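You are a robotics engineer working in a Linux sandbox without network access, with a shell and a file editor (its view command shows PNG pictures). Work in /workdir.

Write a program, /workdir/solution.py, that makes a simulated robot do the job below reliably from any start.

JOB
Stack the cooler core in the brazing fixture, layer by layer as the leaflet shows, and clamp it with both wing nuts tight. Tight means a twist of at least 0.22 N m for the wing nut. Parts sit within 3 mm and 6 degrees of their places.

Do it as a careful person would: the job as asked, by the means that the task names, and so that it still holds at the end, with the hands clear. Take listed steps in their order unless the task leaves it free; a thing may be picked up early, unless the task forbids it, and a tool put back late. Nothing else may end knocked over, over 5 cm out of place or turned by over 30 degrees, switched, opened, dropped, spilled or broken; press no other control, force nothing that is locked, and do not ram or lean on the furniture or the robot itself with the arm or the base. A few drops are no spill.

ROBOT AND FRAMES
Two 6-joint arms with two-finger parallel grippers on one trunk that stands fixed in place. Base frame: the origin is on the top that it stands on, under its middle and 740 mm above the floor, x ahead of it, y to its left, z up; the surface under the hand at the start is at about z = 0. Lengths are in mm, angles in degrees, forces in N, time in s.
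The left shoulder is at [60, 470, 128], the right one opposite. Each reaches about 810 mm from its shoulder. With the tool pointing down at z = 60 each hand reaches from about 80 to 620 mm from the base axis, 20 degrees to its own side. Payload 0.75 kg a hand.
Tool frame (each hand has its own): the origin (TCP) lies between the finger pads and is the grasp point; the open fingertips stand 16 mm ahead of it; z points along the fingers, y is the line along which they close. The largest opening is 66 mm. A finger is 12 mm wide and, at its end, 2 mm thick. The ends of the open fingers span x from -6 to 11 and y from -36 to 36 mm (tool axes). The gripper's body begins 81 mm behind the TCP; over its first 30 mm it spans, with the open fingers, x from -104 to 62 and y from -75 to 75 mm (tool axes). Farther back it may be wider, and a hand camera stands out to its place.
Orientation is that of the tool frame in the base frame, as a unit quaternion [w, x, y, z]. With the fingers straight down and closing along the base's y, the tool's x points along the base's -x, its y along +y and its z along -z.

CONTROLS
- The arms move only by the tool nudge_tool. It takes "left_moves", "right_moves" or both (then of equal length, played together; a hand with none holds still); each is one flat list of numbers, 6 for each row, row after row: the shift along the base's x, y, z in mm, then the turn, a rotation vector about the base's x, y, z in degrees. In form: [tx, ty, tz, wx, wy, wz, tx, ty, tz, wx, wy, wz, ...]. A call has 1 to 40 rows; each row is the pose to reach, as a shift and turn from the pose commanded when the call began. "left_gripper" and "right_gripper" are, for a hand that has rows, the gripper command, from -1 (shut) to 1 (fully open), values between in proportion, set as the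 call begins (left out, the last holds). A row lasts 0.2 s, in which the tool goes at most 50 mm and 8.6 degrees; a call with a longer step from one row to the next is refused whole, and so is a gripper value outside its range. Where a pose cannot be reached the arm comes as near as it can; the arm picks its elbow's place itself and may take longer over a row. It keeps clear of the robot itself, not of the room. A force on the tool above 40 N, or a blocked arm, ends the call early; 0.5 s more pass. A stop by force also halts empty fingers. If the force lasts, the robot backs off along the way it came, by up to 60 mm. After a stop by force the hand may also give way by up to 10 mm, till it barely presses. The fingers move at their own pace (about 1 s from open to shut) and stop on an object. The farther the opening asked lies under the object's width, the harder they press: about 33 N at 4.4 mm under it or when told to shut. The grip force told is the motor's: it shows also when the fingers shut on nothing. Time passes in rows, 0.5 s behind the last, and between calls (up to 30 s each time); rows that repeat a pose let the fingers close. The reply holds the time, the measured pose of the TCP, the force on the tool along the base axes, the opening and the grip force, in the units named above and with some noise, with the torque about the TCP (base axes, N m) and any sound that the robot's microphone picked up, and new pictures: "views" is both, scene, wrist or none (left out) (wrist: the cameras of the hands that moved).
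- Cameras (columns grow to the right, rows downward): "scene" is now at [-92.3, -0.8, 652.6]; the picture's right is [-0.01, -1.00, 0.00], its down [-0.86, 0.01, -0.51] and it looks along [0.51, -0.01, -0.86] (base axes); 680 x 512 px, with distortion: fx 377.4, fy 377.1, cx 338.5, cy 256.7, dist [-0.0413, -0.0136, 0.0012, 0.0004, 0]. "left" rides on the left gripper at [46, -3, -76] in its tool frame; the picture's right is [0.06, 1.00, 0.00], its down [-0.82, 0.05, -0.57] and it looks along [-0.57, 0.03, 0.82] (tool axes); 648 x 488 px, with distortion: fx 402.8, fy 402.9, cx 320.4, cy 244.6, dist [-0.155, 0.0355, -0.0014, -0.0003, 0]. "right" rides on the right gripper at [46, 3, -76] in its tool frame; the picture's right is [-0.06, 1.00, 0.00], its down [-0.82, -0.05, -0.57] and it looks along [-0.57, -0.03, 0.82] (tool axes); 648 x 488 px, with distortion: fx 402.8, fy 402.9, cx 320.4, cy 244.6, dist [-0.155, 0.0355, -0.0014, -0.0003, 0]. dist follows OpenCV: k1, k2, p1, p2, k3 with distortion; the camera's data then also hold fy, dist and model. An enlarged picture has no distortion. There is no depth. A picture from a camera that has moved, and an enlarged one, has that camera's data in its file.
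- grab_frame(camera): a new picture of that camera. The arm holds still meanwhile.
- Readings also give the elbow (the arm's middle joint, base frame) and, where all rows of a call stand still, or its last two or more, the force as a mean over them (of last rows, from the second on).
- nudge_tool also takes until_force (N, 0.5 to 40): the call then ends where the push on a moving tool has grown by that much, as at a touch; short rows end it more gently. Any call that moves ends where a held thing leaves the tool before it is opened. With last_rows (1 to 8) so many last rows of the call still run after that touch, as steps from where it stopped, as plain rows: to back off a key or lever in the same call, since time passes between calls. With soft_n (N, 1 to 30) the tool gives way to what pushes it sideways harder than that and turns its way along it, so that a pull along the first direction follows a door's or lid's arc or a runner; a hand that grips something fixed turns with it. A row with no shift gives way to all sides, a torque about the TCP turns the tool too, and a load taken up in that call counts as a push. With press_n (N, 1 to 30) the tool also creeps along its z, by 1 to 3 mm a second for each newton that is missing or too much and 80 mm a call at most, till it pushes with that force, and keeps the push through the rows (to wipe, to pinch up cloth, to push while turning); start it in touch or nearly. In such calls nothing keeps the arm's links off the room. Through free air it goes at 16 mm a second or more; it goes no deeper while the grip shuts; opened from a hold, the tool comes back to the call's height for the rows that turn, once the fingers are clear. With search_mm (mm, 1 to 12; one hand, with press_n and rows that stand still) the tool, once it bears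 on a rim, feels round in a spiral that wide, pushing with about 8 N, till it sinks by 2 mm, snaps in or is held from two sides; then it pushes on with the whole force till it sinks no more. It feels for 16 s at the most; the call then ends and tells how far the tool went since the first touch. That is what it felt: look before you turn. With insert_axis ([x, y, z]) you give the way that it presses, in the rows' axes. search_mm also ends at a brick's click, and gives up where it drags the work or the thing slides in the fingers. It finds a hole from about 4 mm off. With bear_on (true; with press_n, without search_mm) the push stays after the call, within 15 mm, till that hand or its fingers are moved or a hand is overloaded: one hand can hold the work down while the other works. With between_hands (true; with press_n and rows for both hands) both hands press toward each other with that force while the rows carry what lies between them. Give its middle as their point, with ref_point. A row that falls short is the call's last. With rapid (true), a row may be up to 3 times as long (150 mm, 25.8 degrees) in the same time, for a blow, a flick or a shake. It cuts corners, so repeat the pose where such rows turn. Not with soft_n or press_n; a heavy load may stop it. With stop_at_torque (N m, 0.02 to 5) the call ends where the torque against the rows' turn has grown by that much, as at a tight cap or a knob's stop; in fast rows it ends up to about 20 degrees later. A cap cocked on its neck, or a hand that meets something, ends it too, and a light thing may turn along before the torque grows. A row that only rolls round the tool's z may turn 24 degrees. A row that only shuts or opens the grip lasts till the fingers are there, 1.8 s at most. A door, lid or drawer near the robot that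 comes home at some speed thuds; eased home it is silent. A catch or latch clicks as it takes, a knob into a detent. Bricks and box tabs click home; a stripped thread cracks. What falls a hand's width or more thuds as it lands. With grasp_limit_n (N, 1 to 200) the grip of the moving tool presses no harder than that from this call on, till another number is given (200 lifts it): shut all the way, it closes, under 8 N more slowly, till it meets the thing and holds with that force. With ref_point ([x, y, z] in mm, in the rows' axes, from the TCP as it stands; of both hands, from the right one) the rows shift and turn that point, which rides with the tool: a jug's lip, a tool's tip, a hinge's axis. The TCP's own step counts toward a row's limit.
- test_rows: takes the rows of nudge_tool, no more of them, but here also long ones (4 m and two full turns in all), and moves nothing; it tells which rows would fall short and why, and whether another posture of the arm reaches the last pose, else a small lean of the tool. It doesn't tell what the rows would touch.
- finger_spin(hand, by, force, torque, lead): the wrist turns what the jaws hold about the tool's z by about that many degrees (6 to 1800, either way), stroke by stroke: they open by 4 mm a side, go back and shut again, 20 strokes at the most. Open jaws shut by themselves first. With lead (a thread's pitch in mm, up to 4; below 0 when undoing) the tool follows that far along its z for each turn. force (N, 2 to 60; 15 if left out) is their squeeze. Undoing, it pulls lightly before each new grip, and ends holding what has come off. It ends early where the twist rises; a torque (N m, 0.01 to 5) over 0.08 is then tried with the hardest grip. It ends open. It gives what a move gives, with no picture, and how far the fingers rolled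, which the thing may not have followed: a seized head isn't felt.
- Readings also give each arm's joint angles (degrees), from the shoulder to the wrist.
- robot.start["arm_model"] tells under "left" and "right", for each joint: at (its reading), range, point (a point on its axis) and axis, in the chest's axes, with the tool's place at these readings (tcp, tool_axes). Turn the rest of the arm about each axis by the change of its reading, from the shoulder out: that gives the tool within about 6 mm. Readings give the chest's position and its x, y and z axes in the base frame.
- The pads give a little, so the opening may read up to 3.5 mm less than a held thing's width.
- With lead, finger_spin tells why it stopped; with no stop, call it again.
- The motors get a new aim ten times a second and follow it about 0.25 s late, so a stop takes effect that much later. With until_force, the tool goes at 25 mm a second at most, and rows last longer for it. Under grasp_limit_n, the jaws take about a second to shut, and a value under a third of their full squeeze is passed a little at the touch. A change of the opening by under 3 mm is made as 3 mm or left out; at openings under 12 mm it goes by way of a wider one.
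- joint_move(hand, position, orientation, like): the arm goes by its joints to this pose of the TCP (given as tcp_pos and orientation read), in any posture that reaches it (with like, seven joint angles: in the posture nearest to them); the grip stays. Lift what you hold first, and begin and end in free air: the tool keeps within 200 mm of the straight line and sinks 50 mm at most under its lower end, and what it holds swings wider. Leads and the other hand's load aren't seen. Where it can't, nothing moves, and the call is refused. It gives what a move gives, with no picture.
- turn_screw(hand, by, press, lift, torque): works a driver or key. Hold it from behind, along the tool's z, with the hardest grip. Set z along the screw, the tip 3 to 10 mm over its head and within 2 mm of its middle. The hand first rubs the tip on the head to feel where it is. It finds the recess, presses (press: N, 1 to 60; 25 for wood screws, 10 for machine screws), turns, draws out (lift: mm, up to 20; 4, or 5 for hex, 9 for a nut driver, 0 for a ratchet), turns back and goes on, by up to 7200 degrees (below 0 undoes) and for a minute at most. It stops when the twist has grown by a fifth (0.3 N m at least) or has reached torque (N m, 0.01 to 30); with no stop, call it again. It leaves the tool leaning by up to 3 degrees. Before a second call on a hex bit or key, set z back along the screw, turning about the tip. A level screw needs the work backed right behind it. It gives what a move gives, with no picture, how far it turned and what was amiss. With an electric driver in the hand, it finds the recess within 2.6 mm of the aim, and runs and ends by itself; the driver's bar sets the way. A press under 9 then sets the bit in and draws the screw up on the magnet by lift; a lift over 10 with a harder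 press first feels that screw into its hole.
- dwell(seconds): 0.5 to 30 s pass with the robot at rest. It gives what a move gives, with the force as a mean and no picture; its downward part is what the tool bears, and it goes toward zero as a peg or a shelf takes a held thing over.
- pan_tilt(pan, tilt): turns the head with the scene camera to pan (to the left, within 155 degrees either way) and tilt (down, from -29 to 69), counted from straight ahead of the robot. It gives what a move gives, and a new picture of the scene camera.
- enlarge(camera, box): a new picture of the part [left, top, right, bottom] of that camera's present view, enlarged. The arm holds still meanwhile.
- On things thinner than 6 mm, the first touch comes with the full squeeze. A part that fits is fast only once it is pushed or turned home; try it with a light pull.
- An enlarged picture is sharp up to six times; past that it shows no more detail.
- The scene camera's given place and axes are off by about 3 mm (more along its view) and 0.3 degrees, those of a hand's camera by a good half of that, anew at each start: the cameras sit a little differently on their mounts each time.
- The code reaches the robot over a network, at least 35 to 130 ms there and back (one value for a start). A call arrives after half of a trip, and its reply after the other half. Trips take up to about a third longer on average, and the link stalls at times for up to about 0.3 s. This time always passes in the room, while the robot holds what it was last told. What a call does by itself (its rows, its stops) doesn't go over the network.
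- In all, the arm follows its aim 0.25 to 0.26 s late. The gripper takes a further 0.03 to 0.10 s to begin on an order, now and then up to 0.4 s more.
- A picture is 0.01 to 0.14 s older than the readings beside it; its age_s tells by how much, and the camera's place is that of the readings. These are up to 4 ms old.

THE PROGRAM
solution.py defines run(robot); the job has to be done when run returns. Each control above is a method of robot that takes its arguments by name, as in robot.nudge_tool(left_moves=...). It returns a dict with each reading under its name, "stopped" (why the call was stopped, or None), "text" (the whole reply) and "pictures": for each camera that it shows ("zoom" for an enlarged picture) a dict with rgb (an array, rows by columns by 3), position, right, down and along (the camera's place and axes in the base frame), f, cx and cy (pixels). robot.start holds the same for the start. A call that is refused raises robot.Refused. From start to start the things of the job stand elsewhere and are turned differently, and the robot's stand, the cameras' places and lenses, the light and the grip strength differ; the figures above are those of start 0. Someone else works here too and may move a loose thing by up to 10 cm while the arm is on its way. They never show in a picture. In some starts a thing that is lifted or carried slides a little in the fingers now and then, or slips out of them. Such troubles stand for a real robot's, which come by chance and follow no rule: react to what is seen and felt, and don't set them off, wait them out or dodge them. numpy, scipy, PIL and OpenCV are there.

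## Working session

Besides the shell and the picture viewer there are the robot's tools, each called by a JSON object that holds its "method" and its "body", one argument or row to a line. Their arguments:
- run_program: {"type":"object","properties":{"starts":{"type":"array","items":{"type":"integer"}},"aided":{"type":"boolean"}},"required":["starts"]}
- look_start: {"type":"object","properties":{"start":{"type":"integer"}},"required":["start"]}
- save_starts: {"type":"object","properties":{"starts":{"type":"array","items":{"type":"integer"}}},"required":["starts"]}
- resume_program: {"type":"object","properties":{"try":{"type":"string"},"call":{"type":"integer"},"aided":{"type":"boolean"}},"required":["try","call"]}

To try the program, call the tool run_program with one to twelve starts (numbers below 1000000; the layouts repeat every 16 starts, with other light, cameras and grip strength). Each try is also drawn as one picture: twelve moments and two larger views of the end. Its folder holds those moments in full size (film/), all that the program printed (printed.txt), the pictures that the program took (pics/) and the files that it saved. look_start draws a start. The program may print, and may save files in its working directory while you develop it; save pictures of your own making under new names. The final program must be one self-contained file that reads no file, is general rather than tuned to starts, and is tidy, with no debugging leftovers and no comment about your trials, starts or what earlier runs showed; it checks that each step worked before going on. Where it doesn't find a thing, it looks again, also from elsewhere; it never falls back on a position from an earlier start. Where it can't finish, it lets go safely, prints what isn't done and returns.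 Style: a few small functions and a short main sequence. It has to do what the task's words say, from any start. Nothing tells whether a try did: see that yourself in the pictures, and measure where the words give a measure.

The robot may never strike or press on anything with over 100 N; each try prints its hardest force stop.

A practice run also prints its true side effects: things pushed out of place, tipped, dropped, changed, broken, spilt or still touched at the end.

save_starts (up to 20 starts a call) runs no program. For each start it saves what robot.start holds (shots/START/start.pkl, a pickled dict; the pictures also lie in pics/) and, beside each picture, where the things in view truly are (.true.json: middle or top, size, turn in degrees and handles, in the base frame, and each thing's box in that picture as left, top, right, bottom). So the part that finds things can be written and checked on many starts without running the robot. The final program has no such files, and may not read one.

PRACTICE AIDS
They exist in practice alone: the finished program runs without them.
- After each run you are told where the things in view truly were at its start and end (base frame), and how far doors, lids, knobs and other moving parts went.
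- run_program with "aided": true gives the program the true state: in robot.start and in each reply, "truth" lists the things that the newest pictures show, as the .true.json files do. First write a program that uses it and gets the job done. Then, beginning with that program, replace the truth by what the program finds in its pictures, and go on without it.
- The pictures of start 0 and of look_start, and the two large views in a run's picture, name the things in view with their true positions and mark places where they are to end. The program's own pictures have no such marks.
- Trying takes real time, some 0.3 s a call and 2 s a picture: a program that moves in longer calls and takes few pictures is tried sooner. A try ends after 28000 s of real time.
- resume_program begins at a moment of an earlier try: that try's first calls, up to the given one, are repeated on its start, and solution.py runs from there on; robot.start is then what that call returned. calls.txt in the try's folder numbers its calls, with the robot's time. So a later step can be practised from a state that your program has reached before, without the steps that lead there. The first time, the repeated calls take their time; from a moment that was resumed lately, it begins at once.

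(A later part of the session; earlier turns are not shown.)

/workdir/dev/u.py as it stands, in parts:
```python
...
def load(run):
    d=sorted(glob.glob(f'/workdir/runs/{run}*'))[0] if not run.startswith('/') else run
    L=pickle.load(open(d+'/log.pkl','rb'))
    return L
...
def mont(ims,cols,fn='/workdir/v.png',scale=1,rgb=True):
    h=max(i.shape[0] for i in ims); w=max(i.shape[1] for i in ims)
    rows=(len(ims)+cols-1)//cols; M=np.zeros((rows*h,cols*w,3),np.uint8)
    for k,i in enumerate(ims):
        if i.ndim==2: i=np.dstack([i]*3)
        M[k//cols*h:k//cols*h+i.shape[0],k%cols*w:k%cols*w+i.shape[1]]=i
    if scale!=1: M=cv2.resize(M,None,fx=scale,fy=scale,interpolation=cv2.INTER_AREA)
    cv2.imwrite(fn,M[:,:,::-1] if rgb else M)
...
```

View /workdir/start0/pics/000_scene.png

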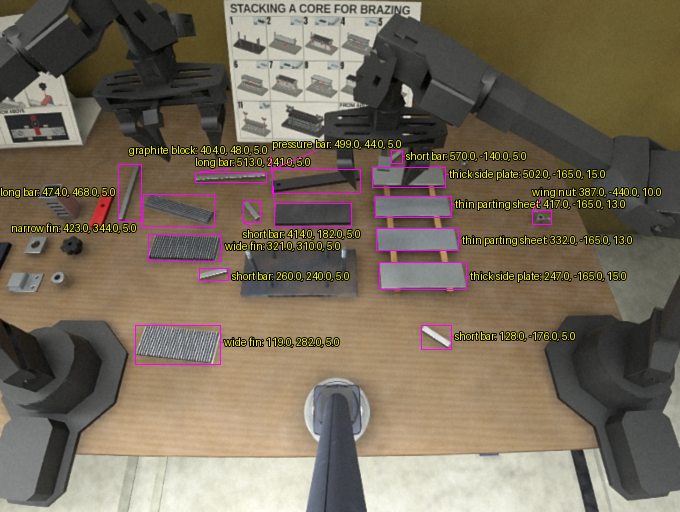

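```bash
cd /workdir && ls runs/002_start0/pics runs/007_start0/pics | head -100; cat dev/e7.py dev/e5.py dev/e6.py dev/e8.py; cat solution.py | tail -40; python3 -c "
import pickle
s=pickle.load(open('shots/0/start.pkl','rb'))
print(s.keys()); print(s['arm_model'])
"
```

```text
runs/002_start0/pics:
000_left.json
000_left.png
000_right.json
000_right.png
000_scene.json
000_scene.png
001_left.json
001_left.png
001_right.json
001_right.png
001_scene.json
001_scene.png
002_scene.json
002_scene.png
003_zoom.json
003_zoom.png
004_zoom.json
004_zoom.png
005_zoom.json
005_zoom.png
006_zoom.json
006_zoom.png
007_zoom.json
007_zoom.png
008_scene.json
008_scene.png
009_zoom.json
009_zoom.png
010_scene.json
010_scene.png
011_scene.json
011_scene.png

runs/007_start0/pics:
000_left.json
000_left.png
000_right.json
000_right.png
000_scene.json
000_scene.png
006_left.json
006_left.png
009_left.json
009_left.png
013_left.json
013_left.png
016_left.json
016_left.png
019_left.json
019_left.png
023_left.json
023_left.png
028_scene.json
028_scene.png
029_zoom.json
029_zoom.png
031_scene.json
031_scene.png
032_zoom.json
032_zoom.png
034_scene.json
034_scene.png
037_left.json
037_left.png
042_left.json
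042_left.png
047_left.json
047_left.png
051_left.json
051_left.png
056_left.json
056_left.png
061_left.json
061_left.png
066_left.json
066_left.png
072_right.json
072_right.png
073_zoom.json
073_zoom.png
078_right.json
078_right.png
079_zoom.json
079_zoom.png
083_right.json
083_right.png
084_zoom.json
084_zoom.png
089_right.json
089_right.png
090_zoom.json
090_zoom.png
from u import *
from vis0 import *
def tiles(i):
    L=load('00%d_start%d'%(4 if i<8 else 5,i))
    return [View(pic(r['pictures']['zoom'])) for n,k,r,c in L if n=='enlarge'],[r['truth'] for n,k,r,c in L if n=='pan_tilt'][0],[View(pic(r['pictures']['scene'])) for n,k,r,c in L if n=='pan_tilt'][0]
if __name__=='__main__':
  ims=[]
  for i in (2,4,9,13):
    V,tr,S=tiles(i)
    X,Y=np.meshgrid(np.arange(720,0,-1.5),np.arange(640,-540,-1.5),indexing='ij'); P=np.stack([X,Y,0*X+5],-1)
    M=np.zeros(X.shape+(3,),np.float32); B=np.full(X.shape,-1e9)
    for v in V:
        uv=v.pix(apply(inv(v.T),P)).astype(np.float32); m=np.minimum(np.minimum(uv[...,0],v.w-1-uv[...,0]),np.minimum(uv[...,1],v.h-1-uv[...,1]))
        k=(m>B)&(m>0); M[k]=cv2.remap(v.soft,uv[...,0],uv[...,1],1)[k]; B=np.maximum(B,m)
    s=(M[...,0]-M[...,2])/(M.sum(2)+30)
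    ims+=[M.astype(np.uint8),np.clip(s*600+60,0,255).astype(np.uint8)]
  mont(ims,2,scale=.85)
from u import *
from kin0 import *
L=load('003'); st=L[0][2]
tr=[r['truth'] for n,k,r,c in L if n=='pan_tilt'][0]
tr=[t for t in tr if 'nut' not in t['name']]
O=pickle.load(open('e2.pkl','rb'))
names=[];x0=[];sg=[]
def P(n,v,s): names.append(n); x0.append(v); sg.append(s); return len(x0)-1
ob=[[P(f'o{i}{a}',v,.4) for a,v in zip('xya',(t['centre'][0],t['centre'][1],t['yaw']))] for i,t in enumerate(tr)]
G={n:P(n,v,s) for n,v,s in [('fx',260,2),('fy',70,2),('fa',-90,1),('L',220,2),('W',100,2),('H',12,2),('sx',84.8,2),('px',52.3,2),('py',31.6,2),('ph',63,2),('sh',93,2),('pr',4,1),('sr',4,1),('prt',2.2,1),('srt',2.8,1),('tz',0,.01),('grow',0,1),('growz',0,1),('tP',5,1),('tS',2,1),('rack',12,1),('fl',0,1),('fr',0,1),('kl',0,1),('kr',0,1),('fs',0,1)]}
SC=[P('sc%d'%i,0,s) for i,s in enumerate((3,3,5,.3,.3,.3))]
nG=len(x0)
def S(*d): return np.diag(list(d)+[1.])
def world(x):
    g={n:x[i] for n,i in G.items()}; out=[]
    for t,o in zip(tr,ob):
        l,w,h=t['size']; z=g['rack'] if t['foot_top_z'][0]>5 else 0
        hh={5:g['tP'],2:g['tS']}.get(h,h+g['growz'])
        out.append((SH[id(t)],frame((x[o[0]],x[o[1]],z+g['tz']),(0,0,x[o[2]]))@S(1+g['grow']/l,1+g['grow']/w,hh/h),'fin' not in t['name']))
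    F=frame((g['fx'],g['fy'],g['tz']),(0,0,g['fa']))
    out.append((BASE,F@S(g['L']/220,g['W']/100,g['H']/12),True))
    for a in (1,-1):
        for b in (1,-1):
            T=F@frame((a*g['px'],b*g['py'],0)); out.append((PIN,T@S(g['pr']/4,g['pr']/4,1),True)); out.append((PT,T@frame((0,0,g['ph']))@S(g['prt']/2.2,g['prt']/2.2,1),True))
        T=F@frame((a*g['sx'],0,0)); out.append((STUD,T@S(g['sr']/4,g['sr']/4,1),True)); out.append((ST,T@frame((0,0,g['sh']))@S(g['srt']/2.8,g['srt']/2.8,1),True))
    return out
SH={id(t):slab(*t['size']) for t in tr}; BASE=slab(220,100,12); PIN=Shape(posts=[(0,0,12,56,4)]); STUD=Shape(posts=[(0,0,12,90,4)]); PT=Shape(rings=[(0,0,0,2.2)]); ST=Shape(rings=[(0,0,0,2.8)])
import vis0
def inv2(T): return np.linalg.inv(T)
vis0.inv=inv2
V=[]
for i,h,E,X,x,qu in O:
    v=View(pic(L[i][2]['pictures'][h]))
    if h=='left': polys=[[(0,200),(195,140),(203,185),(100,488),(0,488)],[(460,155),(447,195),(525,488),(648,488),(648,225)]]
    else: polys=[[(0,222),(192,152),(204,195),(120,488),(0,488)],[(454,137),(444,180),(548,488),(648,488),(648,195)]]
    for p in polys: cv2.fillPoly(v.mask,[np.array(p)],0)
    v.mask=cv2.erode(v.mask,np.ones((9,9)))
    V.append((v,h,E,X,[P('c',a,s) for a,s in zip(x,(20,20,20,5,5,5))]))
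for n,k,r,c in L:
    if n=='enlarge': v=View(pic(r['pictures']['zoom'])); V.append((v,'s',v.T,np.eye(4),SC))
x0=np.array(x0,float); sg=np.array(sg,float); x=x0.copy()
for v,*_ in V: v.f0=v.f.copy(); v.d0=v.dist.copy()
def setin(v,h,x):
    v.f=v.f0*(1+x[G['f'+h[0]]]/100); v.dist=v.d0.copy()
    if h!='s': v.dist[0]+=x[G['k'+h[0]]]/100
for it,r in enumerate((4,3,2,2)):
    Ws=[world(x)]+[world(x+.01*np.eye(len(x))[j]) for j in range(nG)]
    H=np.diag(1/sg**2); b=(x0-x)/sg**2; rs=[]
    for v,h,E,X,ci in V:
        Ci=lambda x:inv2(E@frame(x[ci[:3]],x[ci[3:]])@X)
        setin(v,h,x); C=Ci(x); Sm=samples(v,[(s,C@T,u) for s,T,u in Ws[0]],7)
        if not Sm: continue
        def pr(W,C): return v.pix(np.vstack([apply(C@W[k][1],Pp) for k,Pp,_,_ in Sm]))
        uv=pr(Ws[0],C); n=np.vstack([s[2] for s in Sm]); A=np.zeros((len(uv),len(x)))
        for j in set(range(nG))|set(ci):
            xx=x.copy(); xx[j]+=.01; setin(v,h,xx); A[:,j]=((pr(Ws[j+1] if j<nG else Ws[0],Ci(xx))-uv)*n).sum(1)/.01
        setin(v,h,x); e,w=edges(v,uv,n,r); w=w/(1+(e/(.35*r))**2)**2
        H+=A.T@(A*w[:,None]); b+=A.T@(w*e); rs.append(np.median(np.abs(e)))
    x+=np.linalg.solve(H,b); print(np.array(rs))
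sd=np.sqrt(np.diag(np.linalg.inv(H)))
print(', '.join('%s %.2f(%.2f)'%(n,x[i],sd[i]) for n,i in G.items()), x[SC])
print(np.array([x[o]-x0[o] for o in ob]).T)
pickle.dump([(o[0],o[1],o[2],o[3],x[v[4]],1) for o,v in zip(O,V)],open('e2b.pkl','wb'))
from u import *
from kin0 import *
from scipy.optimize import least_squares
L=load('003'); st=L[0][2]
K={h:Kin(st['arm_model'][h],np.array(st['chest position'])) for h in ('left','right')}
O=pickle.load(open('e2b.pkl','rb'))
for h in ('left','right'):
    k=K[h]; D=[]
    for i,hh,E,X,x,qu in O:
        if hh!=h: continue
        q=k.ik(E,rq(L[i-1][2],h)); c=L[i-1][3][h]; C=np.eye(4); C[:3,:3]=c[1]; C[:3,3]=c[0]; qc=k.ik(C,q)
        T,J,P=k.fk(q,True); r=lambda p:np.hypot(*(p-P[1])[:2])*np.sign((p-P[1])[:2]@(T[:3,3]-P[1])[:2])
        D.append((q,qc,E@frame(x[:3],x[3:]),r(P[2]),r(P[4])))
    for name,on in [('none',[]),('base',[12,13,14]),('tilt',[15,16]),('flex',[17,18]),('gain',range(19,25)),('lash',range(25,31)),('base+flex',[12,13,14,17,18]),('base+lash',[12,13,14]+list(range(25,31))),('all',range(12,31))]:
        m=np.zeros(31); m[:12]=1; m[list(on)]=1
        def res(p0):
            p=p0*m; o=[]
            for q,qc,Tt,re,rw in D:
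                d=p[:6].copy(); d[1]+=p[17]*(rw-400)/100; d[2]+=p[18]*(rw-re-280)/100; d+=p[19:25]*(q-[50,15,85,0,80,0])/100+p[25:31]*(q-qc-[0,1,.6,0,-.2,0])
                S=frame(k.pt[1]); T=S@frame(p[12:15],(p[15],p[16],0))@inv(S)@k.fk(q+d)@frame(p[6:9],p[9:12]); e=twist(inv(T)@Tt); o.append(e*[1,1,1,3,3,3])
            return np.r_[np.concatenate(o),p[:6]*.02,p[6:9]*.1,p[9:12]*1,p0[12:]*.05]
        s=least_squares(res,np.zeros(31)); e=s.fun[:-31].reshape(-1,6)/[1,1,1,3,3,3]
        print(h,name,s.x[:12],s.x[list(on)],'\n      rms',e.std(0))
from u import *
from kin0 import *
from scipy.optimize import least_squares
L=load('007'); st=L[0][2]
CAL={'left':([-1.22,-0.05,0.24,3.89,-1.35,-0.6],[-0.75,-1.46,-0.95,-0.1,-0.07,0],[-3.11,3.37,0.99]),'right':([0.62,-0.08,0.47,-1.76,-0.65,1.11],[-0.61,-0.31,-1.31,-0.02,-0.17,0],[0.2,0.99,1.84])}
K={h:Kin(st['arm_model'][h],np.array(st['chest position'])) for h in CAL}
X={h:inv(K[h].M)@View(pic(st['pictures'][h])).T for h in CAL}
print(X['left'],X['right'])
def mount(h): m=CAL[h][1]; return frame(m[:3],m[3:])@X[h]
def truecam(h,v,q0):
    q=K[h].ik(v.T@inv(X[h]),q0); return frame(CAL[h][2])@K[h].fk(q+CAL[h][0])@mount(h)
G=[]
for i,(n,k,r,c) in enumerate(L):
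    if 'left_tcp_pos' in r: rd=r
    if n in('grab_frame','enlarge') and k['camera']!='scene':
        h=k['camera']; v=View(pic(list(r['pictures'].values())[0])); G.append((v,truecam(h,v,rq(rd,h))))
v=G[0][0]
def tri(obs,side):
    f=lambda p:np.concatenate([v.pix(apply(inv(mount('left')),p+[0,side*g/2,0]))-uv for g,uv in obs.items()])
    s=least_squares(f,[0,0,0]); return s.x,np.abs(s.fun).max().round(1)
if __name__=='__main__':
  print('A',tri({66:(192,146),53.1:(219,148),26.1:(275,150),12.9:(301,151)},-1))
  print('B',tri({66:(197,183),53.1:(222,184),26.1:(275,186),12.9:(301,187)},-1))
  print('A+',tri({66:(462,162),53.1:(436,160),26.1:(382,156),12.9:(356,154)},1))
  print('B+',tri({66:(453,195),53.1:(429,194),26.1:(378,191),12.9:(352,190)},1))
  print('hole apex',tri({66:(166,203),53.1:(194,206),26.1:(258,211),12.9:(288,214)},-1))
  print('D',tri({53.1:(60,236),26.1:(175,238),12.9:(233,242)},-1))
  print('E',tri({26.1:(132,225),12.9:(208,228),0:(290,231)},-1))
  print('hole end',tri({53.1:(62,315),26.1:(148,328),12.9:(221,335)},-1))
  def rect(k,F,z,ext,s=7):
    v,C=G[k]; x,y=np.meshgrid(np.arange(-ext[0],ext[0],1/s),np.arange(-ext[1],ext[1],1/s)); uv=v.pix(apply(inv(C)@F,np.stack([x,y,0*x+z],-1))).astype(np.float32)
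    return cv2.remap(v.rgb,uv[...,0],uv[...,1],cv2.INTER_CUBIC)
  def ribs(p,s,o):
    g=np.gradient(cv2.GaussianBlur(p[None].astype(np.float32),(0,0),1)[0]); 
    return np.array([i/s-o for i in range(1,len(g)-1) if g[i]>8 and g[i]>=g[i-1] and g[i]>g[i+1]]),np.array([i/s-o for i in range(1,len(g)-1) if g[i]<-8 and g[i]<=g[i-1] and g[i]<g[i+1]])
  Fw=frame((321,310,0),(0,0,-93)); Fn=frame((423,344,0),(0,0,-109))
  a=rect(7,Fw,10,(90,35)); b=rect(8,Fw,10,(90,35)); c=rect(9,Fn,10,(90,25)); d=rect(10,Fn,10,(90,25))
  for im in (a,b): print(*ribs(im[330:350,:,2].mean(0),7,90),sep='\n')
  for im in (c,d): print(*ribs(im[:,930:950,2].mean(1),7,25),sep='\n')
  Fu=frame((387,-440,0),(0,0,47))
  cv2.imwrite('../v.png',np.vstack([a,b,c[:,:],np.hstack([rect(14,Fu,10,(22.5,12.5),14),rect(20,Fu@frame(w=(90,0,0))@frame((0,10,0)),0,(22.5,12.5),14)])])[:,:,::-1])
        return f
def strip(r):
    r=dict(r)
    if 'pictures' in r: r['pictures']={c:{k:(cv2.imencode('.png',v)[1] if k=='rgb' else v) for k,v in p.items()} for c,p in r['pictures'].items()}
    return r
def dump(): pickle.dump(LOG,open('log.pkl','wb'))
def pose(r,h):
    q=r[h+'_orientation']; return np.array(r[h+'_tcp_pos'],float), Rot.from_quat([q[1],q[2],q[3],q[0]]).as_matrix()
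def down(yaw,lean=0): return Rot.from_euler('z',yaw,degrees=True).as_matrix()@np.diag([-1.,1,-1])@Rot.from_euler('y',lean,degrees=True).as_matrix()
def go(rb,h,p,R,step=40,hold=0,**kw):
    p0,R0=rb.cmd[h]; p=np.array(p,float); w=Rot.from_matrix(R@R0.T).as_rotvec(degrees=True)
    n=int(max(1,np.ceil(np.linalg.norm(p-p0)/step),np.ceil(np.linalg.norm(w)/8)))
    rows=[list((p-p0)*i/n)+list(w*i/n) for i in range(1,n+1)]; rows+=[rows[-1]]*hold
    rb.cmd[h]=(p,R)
    return rb.nudge_tool(**{h+'_moves':[float(x) for r in rows for x in r]},**kw)
def jm(rb,h,p,R,**kw):
    q=Rot.from_matrix(R).as_quat(); rb.cmd[h]=(np.array(p,float),R)
    return rb.joint_move(hand=h,position=[float(x) for x in p],orientation=[float(x) for x in (q[3],q[0],q[1],q[2])],**kw)
def run(robot):
    rb=Rec(robot)
    try:
        jm(rb,'left',[230,520,260],down(0)); jm(rb,'right',[230,-520,260],down(0))
        for a in (0,-90): pass
        jm(rb,'left',[250,200,300],down(-90))
        for g in (1,.6,.2,-.2,-.6,-1):
            rb.nudge_tool(left_moves=[0]*18,left_gripper=g); r=rb.grab_frame(camera='left'); print(g,rb.nudge_tool(left_moves=[0]*6)['left_finger_gap'])
        rb.nudge_tool(left_moves=[0]*30,left_gripper=1)
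        # the gripper seen from the head
        for yaw in (-90,-180):
            jm(rb,'left',[230,200,270],down(yaw))
            r=rb.pan_tilt(pan=31,tilt=40); rb.enlarge(camera='scene',box=[170,110,510,390])
        jm(rb,'left',[330,250,200],down(-90))
        rb.pan_tilt(pan=0,tilt=58)
        for p,yaw in (((321,330,60),-93),((321,270,60),87),((321,310,60),-3),((423,330,60),-109),((423,344,60),-19),((420,360,60),71),((490,100,60),-80)):
            jm(rb,'left',[p[0],p[1],120],down(yaw)); go(rb,'left',p,down(yaw)); rb.grab_frame(camera='left'); go(rb,'left',[p[0],p[1],140],down(yaw))
        jm(rb,'left',[230,520,260],down(0))
        for yaw in (-43,47,0):
            jm(rb,'right',[387,-440,120],down(yaw)); go(rb,'right',[387,-440,60],down(yaw)); rb.grab_frame(camera='right'); rb.enlarge(camera='right',box=[200,0,440,180]); go(rb,'right',[387,-440,140],down(yaw))
        go(rb,'right',[300,-400,140],down(-43)); go(rb,'right',[330,-385,60],down(-43)); rb.grab_frame(camera='right'); rb.enlarge(camera='right',box=[220,220,420,370])
    finally: dump()
dict_keys(['stopped', 'text', 'time', 'left_tcp_pos', 'left_orientation', 'left_wrist_force', 'left_torque', 'left_finger_gap', 'left_grasp_force', 'left_joint angles', 'left_elbow', 'right_tcp_pos', 'right_orientation', 'right_wrist_force', 'right_torque', 'right_finger_gap', 'right_grasp_force', 'right_joint angles', 'right_elbow', 'chest position', 'chest axes', 'head pan, tilt', 'pictures', 'arm_model'])
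{'left': {'at': [49.32, 2.59, 0.0, 73.02, -0.02, 104.97, 49.3], 'range': [[-175.0, 175.0], [-104.0, 70.0], [0.0, 0.0], [2.0, 178.0], [-175.0, 175.0], [-105.0, 126.0], [-175.0, 175.0]], 'point': [[60.0, 470.0, -48.0], [60.0, 470.0, 0.0], [60.0, 470.0, 0.0], [107.6, 414.6, 297.0], [233.9, 267.7, 346.7], [297.0, 194.2, 371.6], [296.3, 195.1, 266.8]], 'axis': [[0.0, 0.0, -1.0], [0.7584, 0.6518, 0.0], [0.0, 0.0, 0.0], [0.7584, 0.6518, 0.0], [-0.6313, 0.7346, -0.2485], [0.7583, 0.6519, 0.0004], [0.0064, -0.008, 0.9999]], 'slides': [False, False, False, False, False, False, False], 'tcp': [295.8, 195.8, 171.8], 'tool_axes': [[-1.0, -0.0006, 0.0056], [-0.0005, 1.0, 0.008], [-0.0056, 0.008, -1.0]]}, 'right': {'at': [61.2, 22.64, 0.0, 55.24, 0.0, 102.86, 61.1], 'range': [[-175.0, 175.0], [-104.0, 70.0], [0.0, 0.0], [2.0, 178.0], [-175.0, 175.0], [-105.0, 126.0], [-175.0, 175.0]], 'point': [[60.0, -470.0, -48.0], [60.0, -470.0, 0.0], [60.0, -470.0, 0.0], [142.1, -320.6, 254.0], [236.4, -149.3, 295.9], [283.5, -63.6, 316.9], [282.8, -64.8, 212.2]], 'axis': [[0.0, 0.0, 1.0], [-0.8763, 0.4818, 0.0], [0.0, 0.0, 0.0], [-0.8763, 0.4818, 0.0], [0.4711, 0.8568, 0.2098], [-0.8763, 0.4818, 0.0], [-0.0063, -0.0115, -0.9999]], 'slides': [False, False, False, False, False, False, False], 'tcp': [282.3, -65.9, 117.2], 'tool_axes': [[-1.0, -0.0008, 0.0055], [-0.0009, 0.9999, -0.0115], [-0.0055, -0.0115, -0.9999]]}}
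```

```bash
cd /workdir && python3 -c "
import cv2,numpy as np
ims=[cv2.imread('runs/002_start0/pics/%03d_zoom.png'%i) for i in (3,4,5,6,7,9)]
print([i.shape for i in ims])
import sys; sys.path.insert(0,'dev')
from u import mont
mont(ims,2,rgb=False)
"
```

```text
[(513, 680, 3), (513, 680, 3), (513, 680, 3), (513, 680, 3), (513, 680, 3), (513, 680, 3)]
```

View /workdir/v.png

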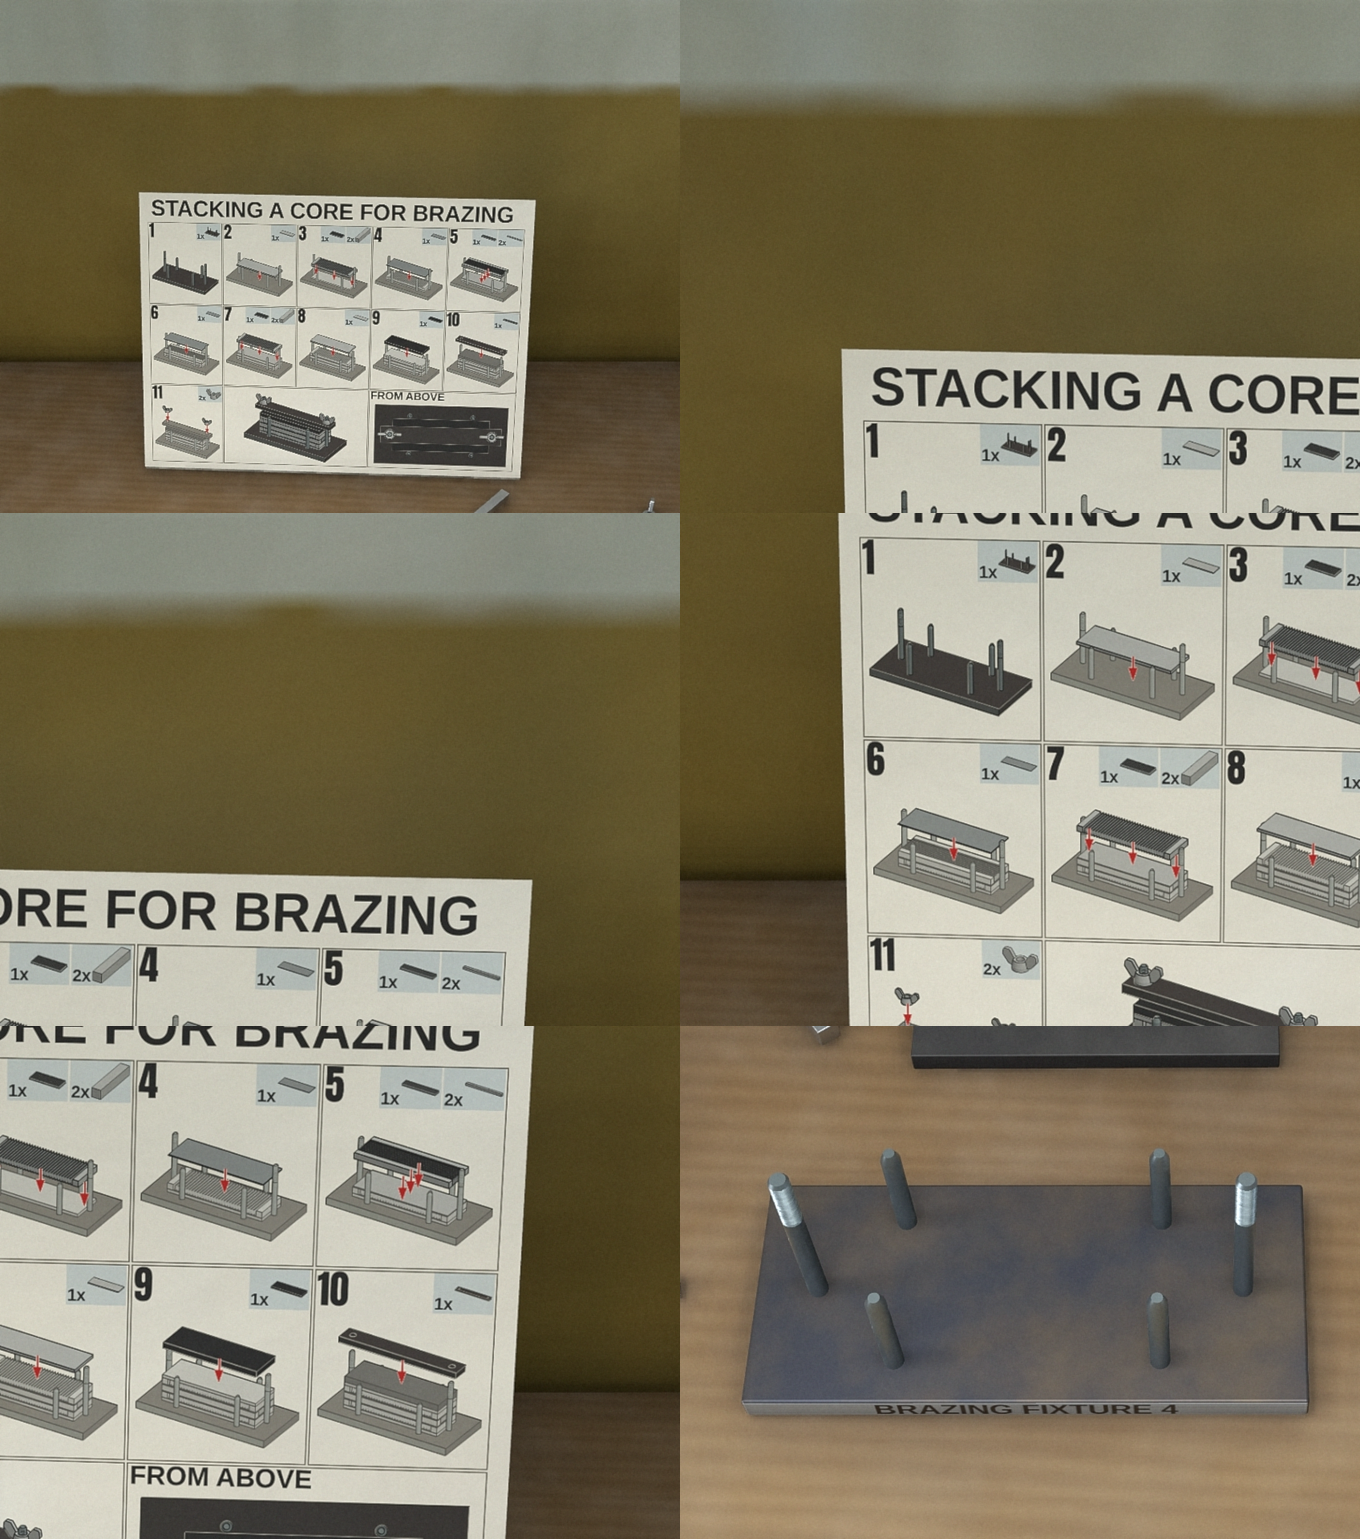

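```bash
cd /workdir/dev && python3 e7.py && python3 -c "
from u import *
L=load('004_start0')
for n,k,r,c in L: print(n,k)
for t in L[3][2]['truth']: print(t)
"
```

```text
start {}
joint_move {'hand': 'left', 'position': [230.0, 520.0, 260.0], 'orientation': [0.0, 0.0, 1.0, 0.0]}
joint_move {'hand': 'right', 'position': [230.0, -520.0, 260.0], 'orientation': [0.0, 0.0, 1.0, 0.0]}
pan_tilt {'pan': 0, 'tilt': 58}
enlarge {'camera': 'scene', 'box': [60.39937987167178, 115.23965376732417, 266.1490196016678, 269.5518835648212]}
enlarge {'camera': 'scene', 'box': [235.49875470919034, 115.2074161489604, 441.210218846191, 269.4910142517109]}
enlarge {'camera': 'scene', 'box': [397.43675175892906, 115.17760049472389, 603.1129129310767, 269.43472137383463]}
enlarge {'camera': 'scene', 'box': [57.85823889489501, 248.9559528422638, 259.42354527429796, 400.129932626816]}
enlarge {'camera': 'scene', 'box': [237.62517722685723, 248.90997036825829, 439.15208753078184, 400.0551530962017]}
enlarge {'camera': 'scene', 'box': [411.91193026374265, 248.86538835750807, 613.4016184860963, 399.98265452427324]}
{'name': 'thick side plate', 'centre': [502.0, -165.0, 15.0], 'size': [160.0, 54.0, 5.0], 'yaw': -90.0, 'tilt': 0, 'foot_top_z': [12.0, 17.0]}
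{'name': 'short bar', 'centre': [570.0, -140.0, 5.0], 'size': [10.0, 54.0, 10.0], 'yaw': 46.0, 'tilt': 0, 'foot_top_z': [0.0, 10.0]}
{'name': 'short bar', 'centre': [128.0, -176.0, 5.0], 'size': [10.0, 54.0, 10.0], 'yaw': -37.0, 'tilt': 0, 'foot_top_z': [0.0, 10.0]}
{'name': 'wide fin', 'centre': [321.0, 310.0, 5.0], 'size': [139.0, 54.0, 10.0], 'yaw': -93.0, 'tilt': 0, 'foot_top_z': [0.0, 10.0]}
{'name': 'thin parting sheet', 'centre': [417.0, -165.0, 13.0], 'size': [160.0, 54.0, 2.0], 'yaw': -90.0, 'tilt': 0, 'foot_top_z': [12.0, 14.0]}
{'name': 'long bar', 'centre': [513.0, 241.0, 5.0], 'size': [160.0, 10.0, 10.0], 'yaw': -87.0, 'tilt': 0, 'foot_top_z': [0.0, 10.0]}
{'name': 'long bar', 'centre': [474.0, 468.0, 5.0], 'size': [160.0, 10.0, 10.0], 'yaw': 2.0, 'tilt': 0, 'foot_top_z': [0.0, 10.0]}
{'name': 'narrow fin', 'centre': [423.0, 344.0, 5.0], 'size': [160.0, 33.0, 10.0], 'yaw': -109.0, 'tilt': 0, 'foot_top_z': [0.0, 10.0]}
{'name': 'thin parting sheet', 'centre': [332.0, -165.0, 13.0], 'size': [160.0, 54.0, 2.0], 'yaw': -90.0, 'tilt': 0, 'foot_top_z': [12.0, 14.0]}
{'name': 'short bar', 'centre': [260.0, 240.0, 5.0], 'size': [10.0, 54.0, 10.0], 'yaw': 16.0, 'tilt': 0, 'foot_top_z': [0.0, 10.0]}
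{'name': 'short bar', 'centre': [414.0, 182.0, 5.0], 'size': [10.0, 54.0, 10.0], 'yaw': -53.0, 'tilt': 0, 'foot_top_z': [0.0, 10.0]}
{'name': 'wide fin', 'centre': [119.0, 282.0, 5.0], 'size': [139.0, 54.0, 10.0], 'yaw': -96.0, 'tilt': 0, 'foot_top_z': [0.0, 10.0]}
{'name': 'thick side plate', 'centre': [247.0, -165.0, 15.0], 'size': [160.0, 54.0, 5.0], 'yaw': -90.0, 'tilt': 0, 'foot_top_z': [12.0, 17.0]}
{'name': 'graphite block', 'centre': [404.0, 48.0, 5.0], 'size': [160.0, 54.0, 10.0], 'yaw': -90.0, 'tilt': 0, 'foot_top_z': [0.0, 10.0]}
{'name': 'pressure bar', 'centre': [499.0, 44.0, 5.0], 'size': [200.0, 28.0, 10.0], 'yaw': -80.0, 'tilt': 0, 'foot_top_z': [0.0, 10.0]}
{'name': 'wing nut', 'centre': [387.0, -440.0, 10.0], 'size': [40.0, 17.0, 20.0], 'yaw': 47.0, 'tilt': 0, 'foot_top_z': [0.0, 20.0]}
```

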